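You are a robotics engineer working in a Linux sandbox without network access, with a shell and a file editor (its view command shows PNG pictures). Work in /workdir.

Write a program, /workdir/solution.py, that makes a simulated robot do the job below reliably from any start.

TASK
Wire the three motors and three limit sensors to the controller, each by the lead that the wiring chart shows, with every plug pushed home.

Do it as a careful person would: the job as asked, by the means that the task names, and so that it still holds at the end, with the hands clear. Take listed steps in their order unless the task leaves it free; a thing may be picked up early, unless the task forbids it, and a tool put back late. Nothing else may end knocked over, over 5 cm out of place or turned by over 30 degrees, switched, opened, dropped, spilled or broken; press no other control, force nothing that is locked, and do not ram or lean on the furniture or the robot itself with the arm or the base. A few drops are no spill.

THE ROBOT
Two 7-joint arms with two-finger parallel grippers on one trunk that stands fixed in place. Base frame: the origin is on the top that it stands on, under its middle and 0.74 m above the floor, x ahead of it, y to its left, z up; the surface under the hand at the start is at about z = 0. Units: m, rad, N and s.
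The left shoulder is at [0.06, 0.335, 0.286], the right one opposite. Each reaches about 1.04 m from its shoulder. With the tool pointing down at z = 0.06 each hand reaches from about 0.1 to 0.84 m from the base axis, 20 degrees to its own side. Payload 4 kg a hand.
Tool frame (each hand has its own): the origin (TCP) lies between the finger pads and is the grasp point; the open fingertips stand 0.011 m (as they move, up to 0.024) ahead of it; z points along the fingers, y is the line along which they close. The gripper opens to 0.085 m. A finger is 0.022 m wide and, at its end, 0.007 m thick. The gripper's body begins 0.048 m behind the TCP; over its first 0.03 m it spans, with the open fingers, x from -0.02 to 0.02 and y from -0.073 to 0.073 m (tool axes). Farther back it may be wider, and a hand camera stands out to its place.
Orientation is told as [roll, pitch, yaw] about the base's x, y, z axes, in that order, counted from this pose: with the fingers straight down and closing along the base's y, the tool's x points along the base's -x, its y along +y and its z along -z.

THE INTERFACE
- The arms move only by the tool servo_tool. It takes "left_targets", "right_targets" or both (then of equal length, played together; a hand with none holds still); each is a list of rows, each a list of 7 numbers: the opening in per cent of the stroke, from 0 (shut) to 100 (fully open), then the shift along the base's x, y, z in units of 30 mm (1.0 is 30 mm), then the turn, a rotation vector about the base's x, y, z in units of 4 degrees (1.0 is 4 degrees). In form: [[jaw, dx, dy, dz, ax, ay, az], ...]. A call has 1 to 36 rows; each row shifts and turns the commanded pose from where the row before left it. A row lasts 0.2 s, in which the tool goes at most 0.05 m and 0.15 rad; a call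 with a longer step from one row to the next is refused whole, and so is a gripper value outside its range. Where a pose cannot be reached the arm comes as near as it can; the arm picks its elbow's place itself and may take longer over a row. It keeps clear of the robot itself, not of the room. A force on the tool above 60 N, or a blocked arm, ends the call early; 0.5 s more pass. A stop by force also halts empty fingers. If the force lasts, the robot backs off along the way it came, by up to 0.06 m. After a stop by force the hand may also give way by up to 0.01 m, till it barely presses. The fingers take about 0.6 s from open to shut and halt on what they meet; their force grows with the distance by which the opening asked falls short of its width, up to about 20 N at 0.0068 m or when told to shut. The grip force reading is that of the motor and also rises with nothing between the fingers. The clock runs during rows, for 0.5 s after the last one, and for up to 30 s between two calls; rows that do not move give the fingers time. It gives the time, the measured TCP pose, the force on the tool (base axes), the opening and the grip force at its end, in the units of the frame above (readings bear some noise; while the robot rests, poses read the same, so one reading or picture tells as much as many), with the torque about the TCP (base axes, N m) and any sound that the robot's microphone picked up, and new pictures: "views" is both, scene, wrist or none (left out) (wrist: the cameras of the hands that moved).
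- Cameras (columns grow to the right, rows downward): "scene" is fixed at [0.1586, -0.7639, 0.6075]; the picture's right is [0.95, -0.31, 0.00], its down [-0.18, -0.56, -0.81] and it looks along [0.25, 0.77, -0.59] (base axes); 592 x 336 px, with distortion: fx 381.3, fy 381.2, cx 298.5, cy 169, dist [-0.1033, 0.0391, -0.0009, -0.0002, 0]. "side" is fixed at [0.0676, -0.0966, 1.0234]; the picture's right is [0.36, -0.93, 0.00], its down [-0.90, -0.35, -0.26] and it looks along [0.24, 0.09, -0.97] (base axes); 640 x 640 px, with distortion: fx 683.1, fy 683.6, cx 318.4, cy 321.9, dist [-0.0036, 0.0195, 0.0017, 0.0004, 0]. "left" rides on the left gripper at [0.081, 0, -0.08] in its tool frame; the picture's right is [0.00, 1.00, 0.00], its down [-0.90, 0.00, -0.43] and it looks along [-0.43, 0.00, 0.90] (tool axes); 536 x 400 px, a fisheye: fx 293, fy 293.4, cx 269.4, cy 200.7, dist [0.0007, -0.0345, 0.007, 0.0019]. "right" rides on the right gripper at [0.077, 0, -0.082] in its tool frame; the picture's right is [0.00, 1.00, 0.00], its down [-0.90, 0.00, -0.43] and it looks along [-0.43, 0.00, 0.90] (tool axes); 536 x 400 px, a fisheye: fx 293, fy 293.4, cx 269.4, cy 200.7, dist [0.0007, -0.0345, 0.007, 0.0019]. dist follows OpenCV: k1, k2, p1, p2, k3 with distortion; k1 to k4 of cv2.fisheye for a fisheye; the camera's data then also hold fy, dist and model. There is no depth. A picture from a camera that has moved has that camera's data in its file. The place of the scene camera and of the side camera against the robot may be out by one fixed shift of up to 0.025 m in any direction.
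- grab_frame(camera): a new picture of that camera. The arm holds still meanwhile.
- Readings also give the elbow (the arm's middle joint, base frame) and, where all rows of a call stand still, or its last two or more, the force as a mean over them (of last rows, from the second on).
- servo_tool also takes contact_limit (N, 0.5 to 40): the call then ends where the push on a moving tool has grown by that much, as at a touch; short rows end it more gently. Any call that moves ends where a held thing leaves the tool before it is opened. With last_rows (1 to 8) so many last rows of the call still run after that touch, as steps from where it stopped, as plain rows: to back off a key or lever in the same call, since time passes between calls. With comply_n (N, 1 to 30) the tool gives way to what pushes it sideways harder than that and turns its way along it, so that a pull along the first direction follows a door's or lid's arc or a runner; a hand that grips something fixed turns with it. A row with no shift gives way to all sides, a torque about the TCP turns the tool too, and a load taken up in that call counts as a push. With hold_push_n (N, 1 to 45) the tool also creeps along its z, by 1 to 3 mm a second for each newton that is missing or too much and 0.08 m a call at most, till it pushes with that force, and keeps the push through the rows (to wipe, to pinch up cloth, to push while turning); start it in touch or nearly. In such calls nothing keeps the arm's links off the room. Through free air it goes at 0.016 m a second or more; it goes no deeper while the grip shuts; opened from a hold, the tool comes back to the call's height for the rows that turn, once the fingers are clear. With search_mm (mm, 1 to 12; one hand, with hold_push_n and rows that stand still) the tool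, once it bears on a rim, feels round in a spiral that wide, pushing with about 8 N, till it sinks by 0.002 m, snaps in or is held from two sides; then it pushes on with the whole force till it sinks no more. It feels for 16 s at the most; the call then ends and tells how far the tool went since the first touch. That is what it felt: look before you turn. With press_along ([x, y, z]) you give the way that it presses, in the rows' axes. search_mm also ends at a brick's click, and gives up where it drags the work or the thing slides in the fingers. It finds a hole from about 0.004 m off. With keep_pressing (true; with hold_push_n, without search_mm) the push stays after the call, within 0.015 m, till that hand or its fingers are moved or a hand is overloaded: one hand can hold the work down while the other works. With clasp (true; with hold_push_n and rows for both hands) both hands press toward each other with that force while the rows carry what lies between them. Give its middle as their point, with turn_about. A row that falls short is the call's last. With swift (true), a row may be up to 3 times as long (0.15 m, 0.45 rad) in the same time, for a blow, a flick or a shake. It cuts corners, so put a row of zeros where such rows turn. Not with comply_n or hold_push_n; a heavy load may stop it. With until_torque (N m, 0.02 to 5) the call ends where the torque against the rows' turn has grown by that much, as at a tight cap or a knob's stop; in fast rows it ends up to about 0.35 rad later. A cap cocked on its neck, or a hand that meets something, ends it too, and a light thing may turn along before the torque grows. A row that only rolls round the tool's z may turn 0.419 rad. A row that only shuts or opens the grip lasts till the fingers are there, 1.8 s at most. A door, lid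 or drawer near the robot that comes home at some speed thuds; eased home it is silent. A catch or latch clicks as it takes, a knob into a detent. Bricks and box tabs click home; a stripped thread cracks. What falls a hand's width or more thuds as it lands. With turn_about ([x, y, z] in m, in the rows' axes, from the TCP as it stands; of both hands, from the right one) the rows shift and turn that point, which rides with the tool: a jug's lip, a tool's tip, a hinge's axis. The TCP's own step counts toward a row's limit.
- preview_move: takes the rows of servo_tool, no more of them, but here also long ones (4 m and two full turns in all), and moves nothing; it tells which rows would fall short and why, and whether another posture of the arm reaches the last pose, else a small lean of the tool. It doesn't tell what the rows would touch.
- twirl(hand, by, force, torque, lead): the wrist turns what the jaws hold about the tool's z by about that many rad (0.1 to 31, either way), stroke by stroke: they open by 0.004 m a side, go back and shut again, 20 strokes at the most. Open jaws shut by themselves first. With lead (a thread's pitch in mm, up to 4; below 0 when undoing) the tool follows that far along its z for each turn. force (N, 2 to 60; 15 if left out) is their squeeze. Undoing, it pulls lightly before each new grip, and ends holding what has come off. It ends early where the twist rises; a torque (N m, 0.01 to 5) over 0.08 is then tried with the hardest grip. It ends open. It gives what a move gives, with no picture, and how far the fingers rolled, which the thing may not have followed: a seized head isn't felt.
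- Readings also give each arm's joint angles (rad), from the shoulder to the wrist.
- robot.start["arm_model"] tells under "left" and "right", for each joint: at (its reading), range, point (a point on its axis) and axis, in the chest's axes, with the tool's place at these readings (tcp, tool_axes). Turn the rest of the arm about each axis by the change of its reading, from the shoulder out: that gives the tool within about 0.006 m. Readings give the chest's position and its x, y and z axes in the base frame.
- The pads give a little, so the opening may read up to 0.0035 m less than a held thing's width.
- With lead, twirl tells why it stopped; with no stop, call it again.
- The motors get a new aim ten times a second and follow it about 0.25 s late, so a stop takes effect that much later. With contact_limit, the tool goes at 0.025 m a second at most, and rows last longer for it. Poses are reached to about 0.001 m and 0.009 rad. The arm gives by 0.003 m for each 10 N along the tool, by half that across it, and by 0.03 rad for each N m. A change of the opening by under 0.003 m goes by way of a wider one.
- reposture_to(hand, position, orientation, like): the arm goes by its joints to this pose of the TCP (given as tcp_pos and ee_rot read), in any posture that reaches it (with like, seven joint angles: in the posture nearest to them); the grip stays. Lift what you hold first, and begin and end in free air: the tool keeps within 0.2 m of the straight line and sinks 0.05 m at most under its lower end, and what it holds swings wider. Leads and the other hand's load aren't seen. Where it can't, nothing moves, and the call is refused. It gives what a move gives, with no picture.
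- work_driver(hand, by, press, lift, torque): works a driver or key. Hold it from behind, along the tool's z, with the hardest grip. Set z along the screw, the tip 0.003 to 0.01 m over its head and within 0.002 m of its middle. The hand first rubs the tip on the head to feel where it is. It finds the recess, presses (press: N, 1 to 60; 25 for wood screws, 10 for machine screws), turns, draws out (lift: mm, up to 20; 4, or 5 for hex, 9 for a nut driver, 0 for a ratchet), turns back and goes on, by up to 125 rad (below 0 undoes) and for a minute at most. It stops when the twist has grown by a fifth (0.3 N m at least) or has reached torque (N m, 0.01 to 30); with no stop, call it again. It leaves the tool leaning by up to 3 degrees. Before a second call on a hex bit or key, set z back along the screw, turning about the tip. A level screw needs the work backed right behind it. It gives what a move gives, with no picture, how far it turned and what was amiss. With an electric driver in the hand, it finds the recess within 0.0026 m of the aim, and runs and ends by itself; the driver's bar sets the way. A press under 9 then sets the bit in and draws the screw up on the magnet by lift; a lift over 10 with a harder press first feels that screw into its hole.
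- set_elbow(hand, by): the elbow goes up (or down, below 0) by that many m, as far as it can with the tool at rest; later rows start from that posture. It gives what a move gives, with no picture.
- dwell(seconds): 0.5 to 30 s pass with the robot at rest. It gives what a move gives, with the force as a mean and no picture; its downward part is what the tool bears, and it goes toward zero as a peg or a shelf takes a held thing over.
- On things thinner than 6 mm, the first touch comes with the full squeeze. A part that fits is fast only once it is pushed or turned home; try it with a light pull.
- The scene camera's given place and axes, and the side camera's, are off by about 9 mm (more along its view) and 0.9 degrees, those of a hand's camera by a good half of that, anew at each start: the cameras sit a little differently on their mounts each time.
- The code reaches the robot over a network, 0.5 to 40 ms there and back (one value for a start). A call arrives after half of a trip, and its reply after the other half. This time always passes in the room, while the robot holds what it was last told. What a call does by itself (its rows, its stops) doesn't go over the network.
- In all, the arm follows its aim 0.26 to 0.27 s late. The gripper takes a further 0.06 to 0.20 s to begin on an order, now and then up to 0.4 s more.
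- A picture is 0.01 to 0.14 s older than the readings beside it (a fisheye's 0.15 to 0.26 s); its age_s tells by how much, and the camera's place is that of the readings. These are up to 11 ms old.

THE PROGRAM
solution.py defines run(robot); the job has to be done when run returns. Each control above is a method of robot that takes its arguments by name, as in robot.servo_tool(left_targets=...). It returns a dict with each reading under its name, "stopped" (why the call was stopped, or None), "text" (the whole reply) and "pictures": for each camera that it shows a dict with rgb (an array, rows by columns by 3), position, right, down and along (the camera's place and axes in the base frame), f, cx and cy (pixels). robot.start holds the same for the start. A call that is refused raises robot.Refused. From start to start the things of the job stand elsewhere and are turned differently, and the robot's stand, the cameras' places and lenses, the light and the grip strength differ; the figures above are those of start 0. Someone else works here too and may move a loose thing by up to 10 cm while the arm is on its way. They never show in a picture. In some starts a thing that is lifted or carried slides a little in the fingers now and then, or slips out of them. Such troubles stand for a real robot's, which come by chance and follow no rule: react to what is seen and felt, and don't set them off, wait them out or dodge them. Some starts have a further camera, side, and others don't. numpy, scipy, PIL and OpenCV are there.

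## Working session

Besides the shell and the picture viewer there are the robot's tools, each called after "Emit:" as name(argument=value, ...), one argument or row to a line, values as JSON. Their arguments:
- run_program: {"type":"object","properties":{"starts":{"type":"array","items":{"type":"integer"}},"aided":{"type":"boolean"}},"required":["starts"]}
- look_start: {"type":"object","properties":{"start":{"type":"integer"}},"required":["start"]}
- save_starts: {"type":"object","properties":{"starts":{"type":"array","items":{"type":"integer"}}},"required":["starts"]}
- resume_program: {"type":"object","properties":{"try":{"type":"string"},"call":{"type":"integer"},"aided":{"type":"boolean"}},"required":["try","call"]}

Start 0 reads:
t: 0.0
left_tcp_pos: [0.4428, 0.1238, 0.3061]
left_ee_rot: [0.0, 0.0, 0.0]
left_wrist_force: [-0.7, -0.3, -1.0]
left_torque: [0.02, 0.03, 0.01]
left_gripper_width: 0.0854
left_gripper_force: 0.2
left_joint angles: [-0.033, 0.412, -0.785, 1.468, 0.293, 1.381, 2.377]
left_elbow: [0.2287, 0.3428, 0.6751]
right_tcp_pos: [0.4088, -0.2101, 0.3479]
right_ee_rot: [0.0, 0.0, 0.0]
right_wrist_force: [0.0, -0.2, 0.1]
right_torque: [0.0, -0.02, 0.0]
right_gripper_width: 0.0849
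right_gripper_force: 0.1
right_joint angles: [-0.586, 0.361, -1.278, 1.55, 0.347, 1.487, 2.438]
right_elbow: [0.1738, -0.4174, 0.6818]
chest position: [-0.0002, 0.0001, 0.2858]
chest axes: [[1.0, -0.0004, 0.0], [0.0004, 1.0, 0.0], [0.0, 0.0, 1.0]]
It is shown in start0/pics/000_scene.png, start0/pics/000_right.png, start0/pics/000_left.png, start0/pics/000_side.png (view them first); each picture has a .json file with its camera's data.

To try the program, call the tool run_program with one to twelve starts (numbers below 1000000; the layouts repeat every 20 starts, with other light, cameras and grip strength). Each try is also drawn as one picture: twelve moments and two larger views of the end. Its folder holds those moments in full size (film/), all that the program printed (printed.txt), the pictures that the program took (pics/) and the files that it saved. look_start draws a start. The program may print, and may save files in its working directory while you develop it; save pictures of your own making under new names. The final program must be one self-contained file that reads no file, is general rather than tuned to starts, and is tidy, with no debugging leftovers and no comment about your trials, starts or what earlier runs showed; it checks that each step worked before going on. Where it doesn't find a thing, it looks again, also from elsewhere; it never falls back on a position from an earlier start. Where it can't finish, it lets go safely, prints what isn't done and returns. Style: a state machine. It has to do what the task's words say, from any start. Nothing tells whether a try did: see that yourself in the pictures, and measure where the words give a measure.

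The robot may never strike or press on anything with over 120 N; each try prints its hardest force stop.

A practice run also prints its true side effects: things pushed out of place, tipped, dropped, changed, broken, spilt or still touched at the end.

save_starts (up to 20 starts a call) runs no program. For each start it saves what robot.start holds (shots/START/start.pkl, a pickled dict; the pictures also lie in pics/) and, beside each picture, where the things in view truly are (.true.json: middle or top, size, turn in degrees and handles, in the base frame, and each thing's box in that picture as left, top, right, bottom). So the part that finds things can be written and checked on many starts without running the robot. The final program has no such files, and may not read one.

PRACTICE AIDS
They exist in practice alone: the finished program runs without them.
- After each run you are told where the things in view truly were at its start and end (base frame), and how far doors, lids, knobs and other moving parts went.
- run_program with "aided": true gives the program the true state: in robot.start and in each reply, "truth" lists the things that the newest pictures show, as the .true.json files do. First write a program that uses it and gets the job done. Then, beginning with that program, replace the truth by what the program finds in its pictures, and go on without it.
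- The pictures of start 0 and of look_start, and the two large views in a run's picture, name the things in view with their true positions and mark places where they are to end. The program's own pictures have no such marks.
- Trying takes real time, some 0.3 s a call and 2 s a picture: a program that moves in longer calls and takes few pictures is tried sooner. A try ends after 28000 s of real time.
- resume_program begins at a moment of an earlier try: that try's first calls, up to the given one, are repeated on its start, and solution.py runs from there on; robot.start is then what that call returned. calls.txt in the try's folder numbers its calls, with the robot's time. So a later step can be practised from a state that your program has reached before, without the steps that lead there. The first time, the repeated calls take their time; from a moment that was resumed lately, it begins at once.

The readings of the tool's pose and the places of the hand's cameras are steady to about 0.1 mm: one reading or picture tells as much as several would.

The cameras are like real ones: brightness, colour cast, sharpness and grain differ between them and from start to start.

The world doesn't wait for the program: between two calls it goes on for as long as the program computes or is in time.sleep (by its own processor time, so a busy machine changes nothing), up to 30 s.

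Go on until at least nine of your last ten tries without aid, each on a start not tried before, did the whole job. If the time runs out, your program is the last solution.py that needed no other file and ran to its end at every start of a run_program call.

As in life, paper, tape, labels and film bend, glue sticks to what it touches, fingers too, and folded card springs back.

```bash
cd /workdir; ls -laR . | head -50; cat start0/pics/*.json; nproc; free -g; python3 -V; pip list 2>/dev/null
```

```text
.:
total 16
drwxr-xr-x  4 agent agent 4096 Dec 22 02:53 .
drwxr-xr-x 22 root  root  4096 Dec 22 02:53 ..
drwxr-xr-x  2 agent agent 4096 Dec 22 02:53 pics
drwxr-xr-x  3 agent agent 4096 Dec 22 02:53 start0

./pics:
total 8
drwxr-xr-x 2 agent agent 4096 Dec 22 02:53 .
drwxr-xr-x 4 agent agent 4096 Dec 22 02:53 ..

./start0:
total 12
drwxr-xr-x 3 agent agent 4096 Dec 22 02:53 .
drwxr-xr-x 4 agent agent 4096 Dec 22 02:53 ..
drwxr-xr-x 2 agent agent 4096 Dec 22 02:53 pics

./start0/pics:
total 1456
drwxr-xr-x 2 agent agent   4096 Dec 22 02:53 .
drwxr-xr-x 3 agent agent   4096 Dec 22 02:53 ..
-rw-r--r-- 1 agent agent    271 Jan  1  1970 000_left.json
-rw-r--r-- 1 agent agent 297219 Jan  1  1970 000_left.png
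-rw-r--r-- 1 agent agent    272 Jan  1  1970 000_right.json
-rw-r--r-- 1 agent agent 308819 Jan  1  1970 000_right.png
-rw-r--r-- 1 agent agent    279 Jan  1  1970 000_scene.json
-rw-r--r-- 1 agent agent 270918 Jan  1  1970 000_scene.png
-rw-r--r-- 1 agent agent    277 Jan  1  1970 000_side.json
-rw-r--r-- 1 agent agent 578327 Jan  1  1970 000_side.png
{"position": [0.3624, 0.1231, 0.3852], "right": [0.0015, 1.0, 0.0004], "down": [0.9026, -0.0016, 0.4305], "along": [0.4305, -0.0002, -0.9026], "f": 293.0, "cx": 269.4, "cy": 200.7, "fy": 293.4, "dist": [0.0007, -0.0345, 0.007, 0.0019], "model": "fisheye", "age_s": 0.202}{"position": [0.3319, -0.2104, 0.4294], "right": [0.0013, 1.0, 0.0004], "down": [0.9022, -0.0014, 0.4313], "along": [0.4313, -0.0001, -0.9022], "f": 293.0, "cx": 269.4, "cy": 200.7, "fy": 293.4, "dist": [0.0007, -0.0345, 0.007, 0.0019], "model": "fisheye", "age_s": 0.206}{"position": [0.1586, -0.7639, 0.6075], "right": [0.9521, -0.3057, 0.0], "down": [-0.1799, -0.5602, -0.8086], "along": [0.2472, 0.7699, -0.5884], "f": 381.3, "cx": 298.5, "cy": 169.0, "fy": 381.2, "dist": [-0.1033, 0.0391, -0.0009, -0.0002, 0], "model": "radial", "age_s": 0.085}{"position": [0.0676, -0.0966, 1.0234], "right": [0.3574, -0.9339, 0.0], "down": [-0.9024, -0.3453, -0.2577], "along": [0.2407, 0.0921, -0.9662], "f": 683.1, "cx": 318.4, "cy": 321.9, "fy": 683.6, "dist": [-0.0036, 0.0195, 0.0017, 0.0004, 0], "model": "radial", "age_s": 0.103}2
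               total        used        free      shared  buff/cache   available
Mem:               3           0           3           0           0           3
Swap:              0           0           0
Python 3.13.15
```

View /workdir/start0/pics/000_scene.png

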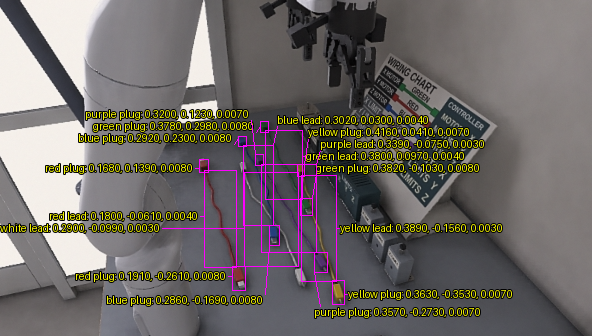

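View /workdir/start0/pics/000_side.png

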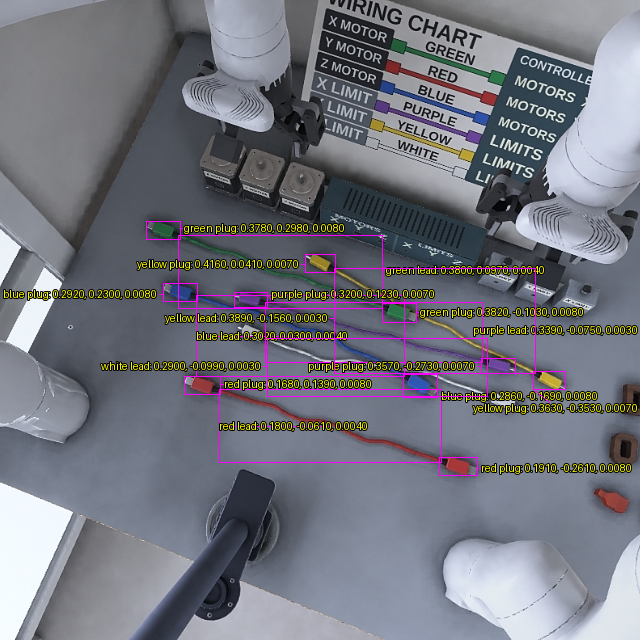

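View /workdir/start0/pics/000_left.png

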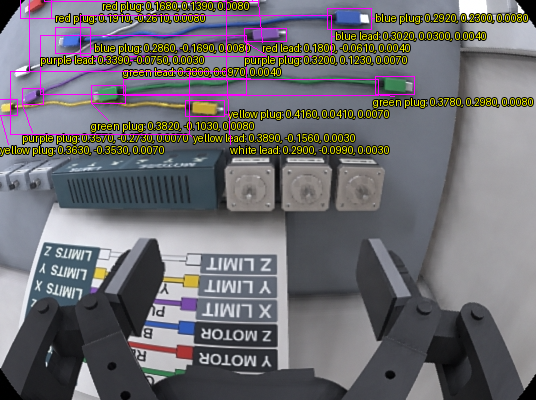

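View /workdir/start0/pics/000_right.png

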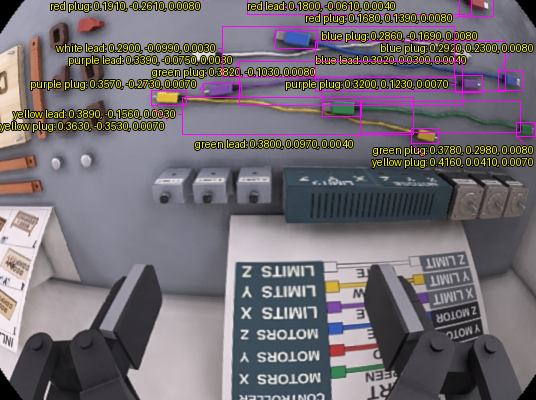

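Emit:
save_starts(
  starts=[0,1,2,3,4,5,6,7,8,9,10,11,12,13,14,15,16,17,18,19],
)

```text
shots/0: start.pkl, pics/000_scene.true.json, pics/000_right.true.json, pics/000_left.true.json, pics/000_side.true.json
shots/1: start.pkl, pics/000_scene.true.json, pics/000_right.true.json, pics/000_left.true.json, pics/000_side.true.json
shots/2: start.pkl, pics/000_scene.true.json, pics/000_right.true.json, pics/000_left.true.json, pics/000_side.true.json
shots/3: start.pkl, pics/000_scene.true.json, pics/000_right.true.json, pics/000_left.true.json, pics/000_side.true.json
shots/4: start.pkl, pics/000_scene.true.json, pics/000_right.true.json, pics/000_left.true.json, pics/000_side.true.json
shots/5: start.pkl, pics/000_scene.true.json, pics/000_right.true.json, pics/000_left.true.json, pics/000_side.true.json
shots/6: start.pkl, pics/000_scene.true.json, pics/000_right.true.json, pics/000_left.true.json, pics/000_side.true.json
shots/7: start.pkl, pics/000_scene.true.json, pics/000_right.true.json, pics/000_left.true.json, pics/000_side.true.json
shots/8: start.pkl, pics/000_scene.true.json, pics/000_right.true.json, pics/000_left.true.json, pics/000_side.true.json
shots/9: start.pkl, pics/000_scene.true.json, pics/000_right.true.json, pics/000_left.true.json, pics/000_side.true.json
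shots/10: start.pkl, pics/000_scene.true.json, pics/000_right.true.json, pics/000_left.true.json, pics/000_side.true.json
shots/11: start.pkl, pics/000_scene.true.json, pics/000_right.true.json, pics/000_left.true.json, pics/000_side.true.json
shots/12: start.pkl, pics/000_scene.true.json, pics/000_right.true.json, pics/000_left.true.json, pics/000_side.true.json
shots/13: start.pkl, pics/000_scene.true.json, pics/000_right.true.json, pics/000_left.true.json, pics/000_side.true.json
shots/14: start.pkl, pics/000_scene.true.json, pics/000_right.true.json, pics/000_left.true.json, pics/000_side.true.json
shots/15: start.pkl, pics/000_scene.true.json, pics/000_right.true.json, pics/000_left.true.json, pics/000_side.true.json
shots/16: start.pkl, pics/000_scene.true.json, pics/000_right.true.json, pics/000_left.true.json, pics/000_side.true.json
shots/17: start.pkl, pics/000_scene.true.json, pics/000_right.true.json, pics/000_left.true.json, pics/000_side.true.json
shots/18: start.pkl, pics/000_scene.true.json, pics/000_right.true.json, pics/000_left.true.json, pics/000_side.true.json
shots/19: start.pkl, pics/000_scene.true.json, pics/000_right.true.json, pics/000_left.true.json, pics/000_side.true.json
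```

```bash
cd /workdir; ls -R shots | head -40; python3 -c "import cv2,scipy,numpy,PIL;print(cv2.__version__,scipy.__version__,numpy.__version__,PIL.__version__)"; python3 -c "import torch" ; python3 -c "import matplotlib"; which gcc g++; fc-list | head
```

```text
shots:
0
1
10
11
12
13
14
15
16
17
18
19
2
3
4
5
6
7
8
9

shots/0:
pics
start.pkl

shots/0/pics:
000_left.json
000_left.png
000_left.true.json
000_right.json
000_right.png
000_right.true.json
000_scene.json
000_scene.png
000_scene.true.json
000_side.json
000_side.png
000_side.true.json

4.12.0 1.16.1 2.3.5 12.3.0Traceback (most recent call last):
  File "<string>", line 1, in <module>
    import torch
ModuleNotFoundError: No module named 'torch'
Traceback (most recent call last):
  File "<string>", line 1, in <module>
    import matplotlib
ModuleNotFoundError: No module named 'matplotlib'
which: no gcc in (/usr/local/sbin:/usr/local/bin:/usr/sbin:/usr/bin:/sbin:/bin)
which: no g++ in (/usr/local/sbin:/usr/local/bin:/usr/sbin:/usr/bin:/sbin:/bin)
bash: fc-list: command not found
```

```bash
cd /workdir; cat shots/0/pics/000_side.true.json; echo; cat shots/0/pics/000_left.true.json; echo; python3 -c "
import pickle
s=pickle.load(open('shots/0/start.pkl','rb'))
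for k,v in s.items():
    if k=='pictures':
        for c,p in v.items(): print(c,{a:(b if a!='rgb' else b.shape) for a,b in p.items()})
    else: print(k,v)
"
```

```text
{"time_s": 0.0, "things": [{"name": "green lead", "centre": [0.38, 0.097, 0.004], "corners": [[0.382, -0.078, 0.008], [0.382, -0.078, 0.008], [0.378, 0.272, 0.008], [0.378, 0.272, 0.008]], "top_z": 0.008, "box": [178, 235, 382, 308]}, {"name": "green plug", "centre": [0.378, 0.298, 0.008], "size": [0.018, 0.016, 0.055], "yaw": 1.0, "tilt": 90, "foot_top_z": [0.0, 0.016], "box": [146, 221, 180, 239]}, {"name": "green plug", "centre": [0.382, -0.103, 0.008], "size": [0.018, 0.016, 0.055], "yaw": -179.0, "tilt": 90, "foot_top_z": [0.0, 0.016], "box": [382, 303, 416, 322]}, {"name": "red lead", "centre": [0.18, -0.061, 0.004], "corners": [[0.19, -0.236, 0.008], [0.19, -0.236, 0.008], [0.17, 0.114, 0.008], [0.17, 0.114, 0.008]], "top_z": 0.008, "box": [219, 389, 441, 462]}, {"name": "red plug", "centre": [0.168, 0.139, 0.008], "size": [0.018, 0.016, 0.055], "yaw": 3.0, "tilt": 90, "foot_top_z": [0.0, 0.016], "box": [184, 376, 220, 394]}, {"name": "red plug", "centre": [0.191, -0.261, 0.008], "size": [0.018, 0.016, 0.055], "yaw": -177.0, "tilt": 90, "foot_top_z": [0.0, 0.016], "box": [439, 457, 477, 475]}, {"name": "blue lead", "centre": [0.302, 0.03, 0.004], "corners": [[0.29, -0.144, 0.008], [0.29, -0.144, 0.008], [0.293, 0.204, 0.008], [0.293, 0.204, 0.008]], "top_z": 0.008, "box": [196, 295, 404, 376]}, {"name": "blue plug", "centre": [0.292, 0.23, 0.008], "size": [0.018, 0.016, 0.055], "yaw": 3.0, "tilt": 90, "foot_top_z": [0.0, 0.016], "box": [163, 283, 197, 301]}, {"name": "blue plug", "centre": [0.286, -0.169, 0.008], "size": [0.018, 0.016, 0.055], "yaw": 169.0, "tilt": 90, "foot_top_z": [0.0, 0.016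], "box": [403, 374, 437, 397]}, {"name": "purple lead", "centre": [0.339, -0.075, 0.003], "corners": [[0.355, -0.249, 0.007], [0.355, -0.249, 0.007], [0.322, 0.099, 0.007], [0.322, 0.099, 0.007]], "top_z": 0.007, "box": [265, 302, 482, 362]}, {"name": "purple plug", "centre": [0.32, 0.123, 0.007], "size": [0.014, 0.014, 0.052], "yaw": 5.0, "tilt": 90, "foot_top_z": [0.0, 0.014], "box": [234, 292, 267, 307]}, {"name": "purple plug", "centre": [0.357, -0.273, 0.007], "size": [0.014, 0.014, 0.052], "yaw": -175.0, "tilt": 90, "foot_top_z": [0.0, 0.014], "box": [481, 358, 515, 373]}, {"name": "yellow lead", "centre": [0.389, -0.156, 0.003], "corners": [[0.366, -0.329, 0.007], [0.413, 0.018, 0.007], [0.413, 0.018, 0.007], [0.366, -0.329, 0.007]], "top_z": 0.007, "box": [334, 268, 535, 373]}, {"name": "yellow plug", "centre": [0.416, 0.041, 0.007], "size": [0.014, 0.014, 0.052], "yaw": -8.0, "tilt": 90, "foot_top_z": [0.0, 0.014], "box": [305, 254, 335, 272]}, {"name": "yellow plug", "centre": [0.363, -0.353, 0.007], "size": [0.014, 0.014, 0.052], "yaw": 172.0, "tilt": 90, "foot_top_z": [0.0, 0.014], "box": [533, 371, 565, 389]}, {"name": "white lead", "centre": [0.29, -0.099, 0.003], "corners": [[0.307, -0.272, 0.007], [0.307, -0.272, 0.007], [0.27, 0.074, 0.007], [0.27, 0.074, 0.007]], "top_z": 0.007, "box": [267, 338, 487, 396]}]}
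{"time_s": 0.0, "things": [{"name": "green lead", "centre": [0.38, 0.097, 0.004], "corners": [[0.382, -0.078, 0.008], [0.382, -0.078, 0.008], [0.378, 0.272, 0.008], [0.378, 0.272, 0.008]], "top_z": 0.008, "box": [123, 79, 378, 95]}, {"name": "green plug", "centre": [0.378, 0.298, 0.008], "size": [0.018, 0.016, 0.055], "yaw": 1.0, "tilt": 90, "foot_top_z": [0.0, 0.016], "box": [375, 76, 414, 94]}, {"name": "green plug", "centre": [0.382, -0.103, 0.008], "size": [0.018, 0.016, 0.055], "yaw": -179.0, "tilt": 90, "foot_top_z": [0.0, 0.016], "box": [91, 85, 125, 103]}, {"name": "red lead", "centre": [0.18, -0.061, 0.004], "corners": [[0.19, -0.236, 0.008], [0.19, -0.236, 0.008], [0.17, 0.114, 0.008], [0.17, 0.114, 0.008]], "top_z": 0.008, "box": [44, -65, 258, 1]}, {"name": "red plug", "centre": [0.168, 0.139, 0.008], "size": [0.018, 0.016, 0.055], "yaw": 3.0, "tilt": 90, "foot_top_z": [0.0, 0.016], "box": [256, -72, 300, -57]}, {"name": "red plug", "centre": [0.191, -0.261, 0.008], "size": [0.018, 0.016, 0.055], "yaw": -177.0, "tilt": 90, "foot_top_z": [0.0, 0.016], "box": [20, -10, 51, 18]}, {"name": "blue lead", "centre": [0.302, 0.03, 0.004], "corners": [[0.29, -0.144, 0.008], [0.29, -0.144, 0.008], [0.293, 0.204, 0.008], [0.293, 0.204, 0.008]], "top_z": 0.008, "box": [80, 15, 331, 56]}, {"name": "blue plug", "centre": [0.292, 0.23, 0.008], "size": [0.018, 0.016, 0.055], "yaw": 3.0, "tilt": 90, "foot_top_z": [0.0, 0.016], "box": [327, 8, 371, 29]}, {"name": "blue plug", "centre": [0.286, -0.169, 0.008], "size": [0.018, 0.016, 0.055], "yaw": 169.0, "tilt": 90, "foot_top_z": [0.0, 0.016], "box": [55, 27, 90, 53]}, {"name": "purple lead", "centre": [0.339, -0.075, 0.003], "corners": [[0.355, -0.249, 0.007], [0.355, -0.249, 0.007], [0.322, 0.099, 0.007], [0.322, 0.099, 0.007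]], "top_z": 0.007, "box": [40, 35, 246, 94]}, {"name": "purple plug", "centre": [0.32, 0.123, 0.007], "size": [0.014, 0.014, 0.052], "yaw": 5.0, "tilt": 90, "foot_top_z": [0.0, 0.014], "box": [244, 28, 286, 41]}, {"name": "purple plug", "centre": [0.357, -0.273, 0.007], "size": [0.014, 0.014, 0.052], "yaw": -175.0, "tilt": 90, "foot_top_z": [0.0, 0.014], "box": [22, 88, 43, 104]}, {"name": "yellow lead", "centre": [0.389, -0.156, 0.003], "corners": [[0.366, -0.329, 0.007], [0.413, 0.018, 0.007], [0.413, 0.018, 0.007], [0.366, -0.329, 0.007]], "top_z": 0.007, "box": [10, 71, 189, 134]}, {"name": "yellow plug", "centre": [0.416, 0.041, 0.007], "size": [0.014, 0.014, 0.052], "yaw": -8.0, "tilt": 90, "foot_top_z": [0.0, 0.014], "box": [185, 100, 224, 116]}, {"name": "yellow plug", "centre": [0.363, -0.353, 0.007], "size": [0.014, 0.014, 0.052], "yaw": 172.0, "tilt": 90, "foot_top_z": [0.0, 0.014], "box": [-1, 99, 17, 115]}, {"name": "white lead", "centre": [0.29, -0.099, 0.003], "corners": [[0.307, -0.272, 0.007], [0.307, -0.272, 0.007], [0.27, 0.074, 0.007], [0.27, 0.074, 0.007]], "top_z": 0.007, "box": [29, -1, 226, 71]}]}
stopped None
text t: 0.0
left_tcp_pos: [0.4428, 0.1238, 0.3061]
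left_ee_rot: [0.0, 0.0, 0.0]
left_wrist_force: [-0.7, -0.3, -1.0]
left_torque: [0.02, 0.03, 0.01]
left_gripper_width: 0.0854
left_gripper_force: 0.2
left_joint angles: [-0.033, 0.412, -0.785, 1.468, 0.293, 1.381, 2.377]
left_elbow: [0.2287, 0.3428, 0.6751]
right_tcp_pos: [0.4088, -0.2101, 0.3479]
right_ee_rot: [0.0, 0.0, 0.0]
right_wrist_force: [0.0, -0.2, 0.1]
right_torque: [0.0, -0.02, 0.0]
right_gripper_width: 0.0849
right_gripper_force: 0.1
right_joint angles: [-0.586, 0.361, -1.278, 1.55, 0.347, 1.487, 2.438]
right_elbow: [0.1738, -0.4174, 0.6818]
chest position: [-0.0002, 0.0001, 0.2858]
chest axes: [[1.0, -0.0004, 0.0], [0.0004, 1.0, 0.0], [0.0, 0.0, 1.0]]
t 0.0
left_tcp_pos [0.4428, 0.1238, 0.3061]
left_ee_rot [0.0, 0.0, 0.0]
left_wrist_force [-0.7, -0.3, -1.0]
left_torque [0.02, 0.03, 0.01]
left_gripper_width 0.0854
left_gripper_force 0.2
left_joint angles [-0.033, 0.412, -0.785, 1.468, 0.293, 1.381, 2.377]
left_elbow [0.2287, 0.3428, 0.6751]
right_tcp_pos [0.4088, -0.2101, 0.3479]
right_ee_rot [0.0, 0.0, 0.0]
right_wrist_force [0.0, -0.2, 0.1]
right_torque [0.0, -0.02, 0.0]
right_gripper_width 0.0849
right_gripper_force 0.1
right_joint angles [-0.586, 0.361, -1.278, 1.55, 0.347, 1.487, 2.438]
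right_elbow [0.1738, -0.4174, 0.6818]
chest position [-0.0002, 0.0001, 0.2858]
chest axes [[1.0, -0.0004, 0.0], [0.0004, 1.0, 0.0], [0.0, 0.0, 1.0]]
scene {'position': array([ 0.1586, -0.7639,  0.6075]), 'right': array([ 0.9521, -0.3057,  0.    ]), 'down': array([-0.1799, -0.5602, -0.8086]), 'along': array([ 0.2472,  0.7699, -0.5884]), 'f': 381.3, 'cx': 298.5, 'cy': 169.0, 'fy': 381.2, 'dist': array([-0.1033,  0.0391, -0.0009, -0.0002,  0.    ]), 'model': 'radial', 'age_s': 0.085, 'rgb': (336, 592, 3)}
right {'position': array([ 0.3319, -0.2104,  0.4294]), 'right': array([1.3e-03, 1.0e+00, 4.0e-04]), 'down': array([ 0.9022, -0.0014,  0.4313]), 'along': array([ 4.313e-01, -1.000e-04, -9.022e-01]), 'f': 293.0, 'cx': 269.4, 'cy': 200.7, 'fy': 293.4, 'dist': array([ 0.0007, -0.0345,  0.007 ,  0.0019]), 'model': 'fisheye', 'age_s': 0.206, 'rgb': (400, 536, 3)}
left {'position': array([0.3624, 0.1231, 0.3852]), 'right': array([1.5e-03, 1.0e+00, 4.0e-04]), 'down': array([ 0.9026, -0.0016,  0.4305]), 'along': array([ 4.305e-01, -2.000e-04, -9.026e-01]), 'f': 293.0, 'cx': 269.4, 'cy': 200.7, 'fy': 293.4, 'dist': array([ 0.0007, -0.0345,  0.007 ,  0.0019]), 'model': 'fisheye', 'age_s': 0.202, 'rgb': (400, 536, 3)}
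side {'position': array([ 0.0676, -0.0966,  1.0234]), 'right': array([ 0.3574, -0.9339,  0.    ]), 'down': array([-0.9024, -0.3453, -0.2577]), 'along': array([ 0.2407,  0.0921, -0.9662]), 'f': 683.1, 'cx': 318.4, 'cy': 321.9, 'fy': 683.6, 'dist': array([-0.0036,  0.0195,  0.0017,  0.0004,  0.    ]), 'model': 'radial', 'age_s': 0.103, 'rgb': (640, 640, 3)}
arm_model {'left': {'at': [-0.03299, 0.4126, -0.7847, 1.46852, 0.29252, 1.38108, 2.37731], 'range': [[-3.05433, 3.05433], [-2.19911, 2.19911], [-3.05433, 3.05433], [0.03491, 2.53073], [-3.05433, 3.05433], [-2.04204, 2.04204], [-3.05433, 3.05433]], 'point': [[0.06, 0.33, -0.1283], [0.0598, 0.3354, 0.0], [0.1439, 0.3445, 0.1928], [0.2242, 0.3427, 0.3873], [0.368, 0.1963, 0.3498], [0.4429, 0.1241, 0.3298], [0.4428, 0.124, 0.1623]], 'axis': [[0.0, 0.0, -1.0], [-0.0329, 0.9995, 0.0], [0.4007, 0.0132, 0.9161], [0.6237, 0.7285, -0.2833], [0.7086, -0.6799, -0.1886], [0.6924, 0.7216, -0.0001], [-0.0001, -0.0001, -1.0]], 'slides': [False, False, False, False, False, False, False], 'tcp': [0.4428, 0.124, 0.0203], 'tool_axes': [[-1.0, 0.0004, 0.0001], [0.0004, 1.0, -0.0001], [-0.0001, -0.0001, -1.0]]}, 'right': {'at': [-0.58573, 0.36181, -1.27776, 1.55055, 0.34715, 1.4865, 2.43822], 'range': [[-3.05433, 3.05433], [-2.19911, 2.19911], [-3.05433, 3.05433], [0.03491, 2.53073], [-3.05433, 3.05433], [-2.04204, 2.04204], [-3.05433, 3.05433]], 'point': [[0.06, -0.33, -0.1283], [0.057, -0.3345, 0.0], [0.1155, -0.381, 0.1968], [0.1739, -0.4174, 0.3957], [0.3286, -0.2785, 0.3805], [0.409, -0.2101, 0.3717], [0.409, -0.2099, 0.2042]], 'axis': [[0.0, 0.0, 1.0], [0.5529, 0.8333, 0.0], [-0.2949, 0.1957, -0.9353], [-0.5864, 0.7358, 0.3388], [-0.7602, -0.6443, 0.0834], [-0.6465, 0.7629, -0.0002], [-0.0007, -0.0003, 1.0]], 'slides': [False, False, False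, False, False, False, False], 'tcp': [0.4091, -0.2098, 0.0622], 'tool_axes': [[-1.0, 0.0004, -0.0007], [0.0004, 1.0, 0.0003], [0.0007, 0.0003, -1.0]]}}
```

```bash
cd /workdir; mkdir -p v; python3 -c "
import cv2,numpy as np
for g in range(4):
    ims=[]
    for s in range(g*5,g*5+5):
        pass
for cam,sz in (('side',(480,480)),('scene',(592,336))):
    ims=[cv2.resize(cv2.imread(f'shots/{s}/pics/000_{cam}.png'),sz) for s in range(20)]
    for i,im in enumerate(ims): cv2.putText(im,str(i),(5,25),0,1,(0,255,255),2)
    if cam=='side':
        for k in range(2):
            sub=ims[k*10:k*10+10]+[np.zeros_like(ims[0])]*2
            cv2.imwrite(f'v/{cam}{k}.png',np.vstack([np.hstack(sub[r*4:r*4+4]) for r in range(3)]))
    else:
        for k in range(2):
            sub=ims[k*10:k*10+10]+[np.zeros_like(ims[0])]*2
            cv2.imwrite(f'v/{cam}{k}.png',np.vstack([np.hstack(sub[r*3:r*3+3]) for r in range(4)]))
"
```

```text
(no output)
```

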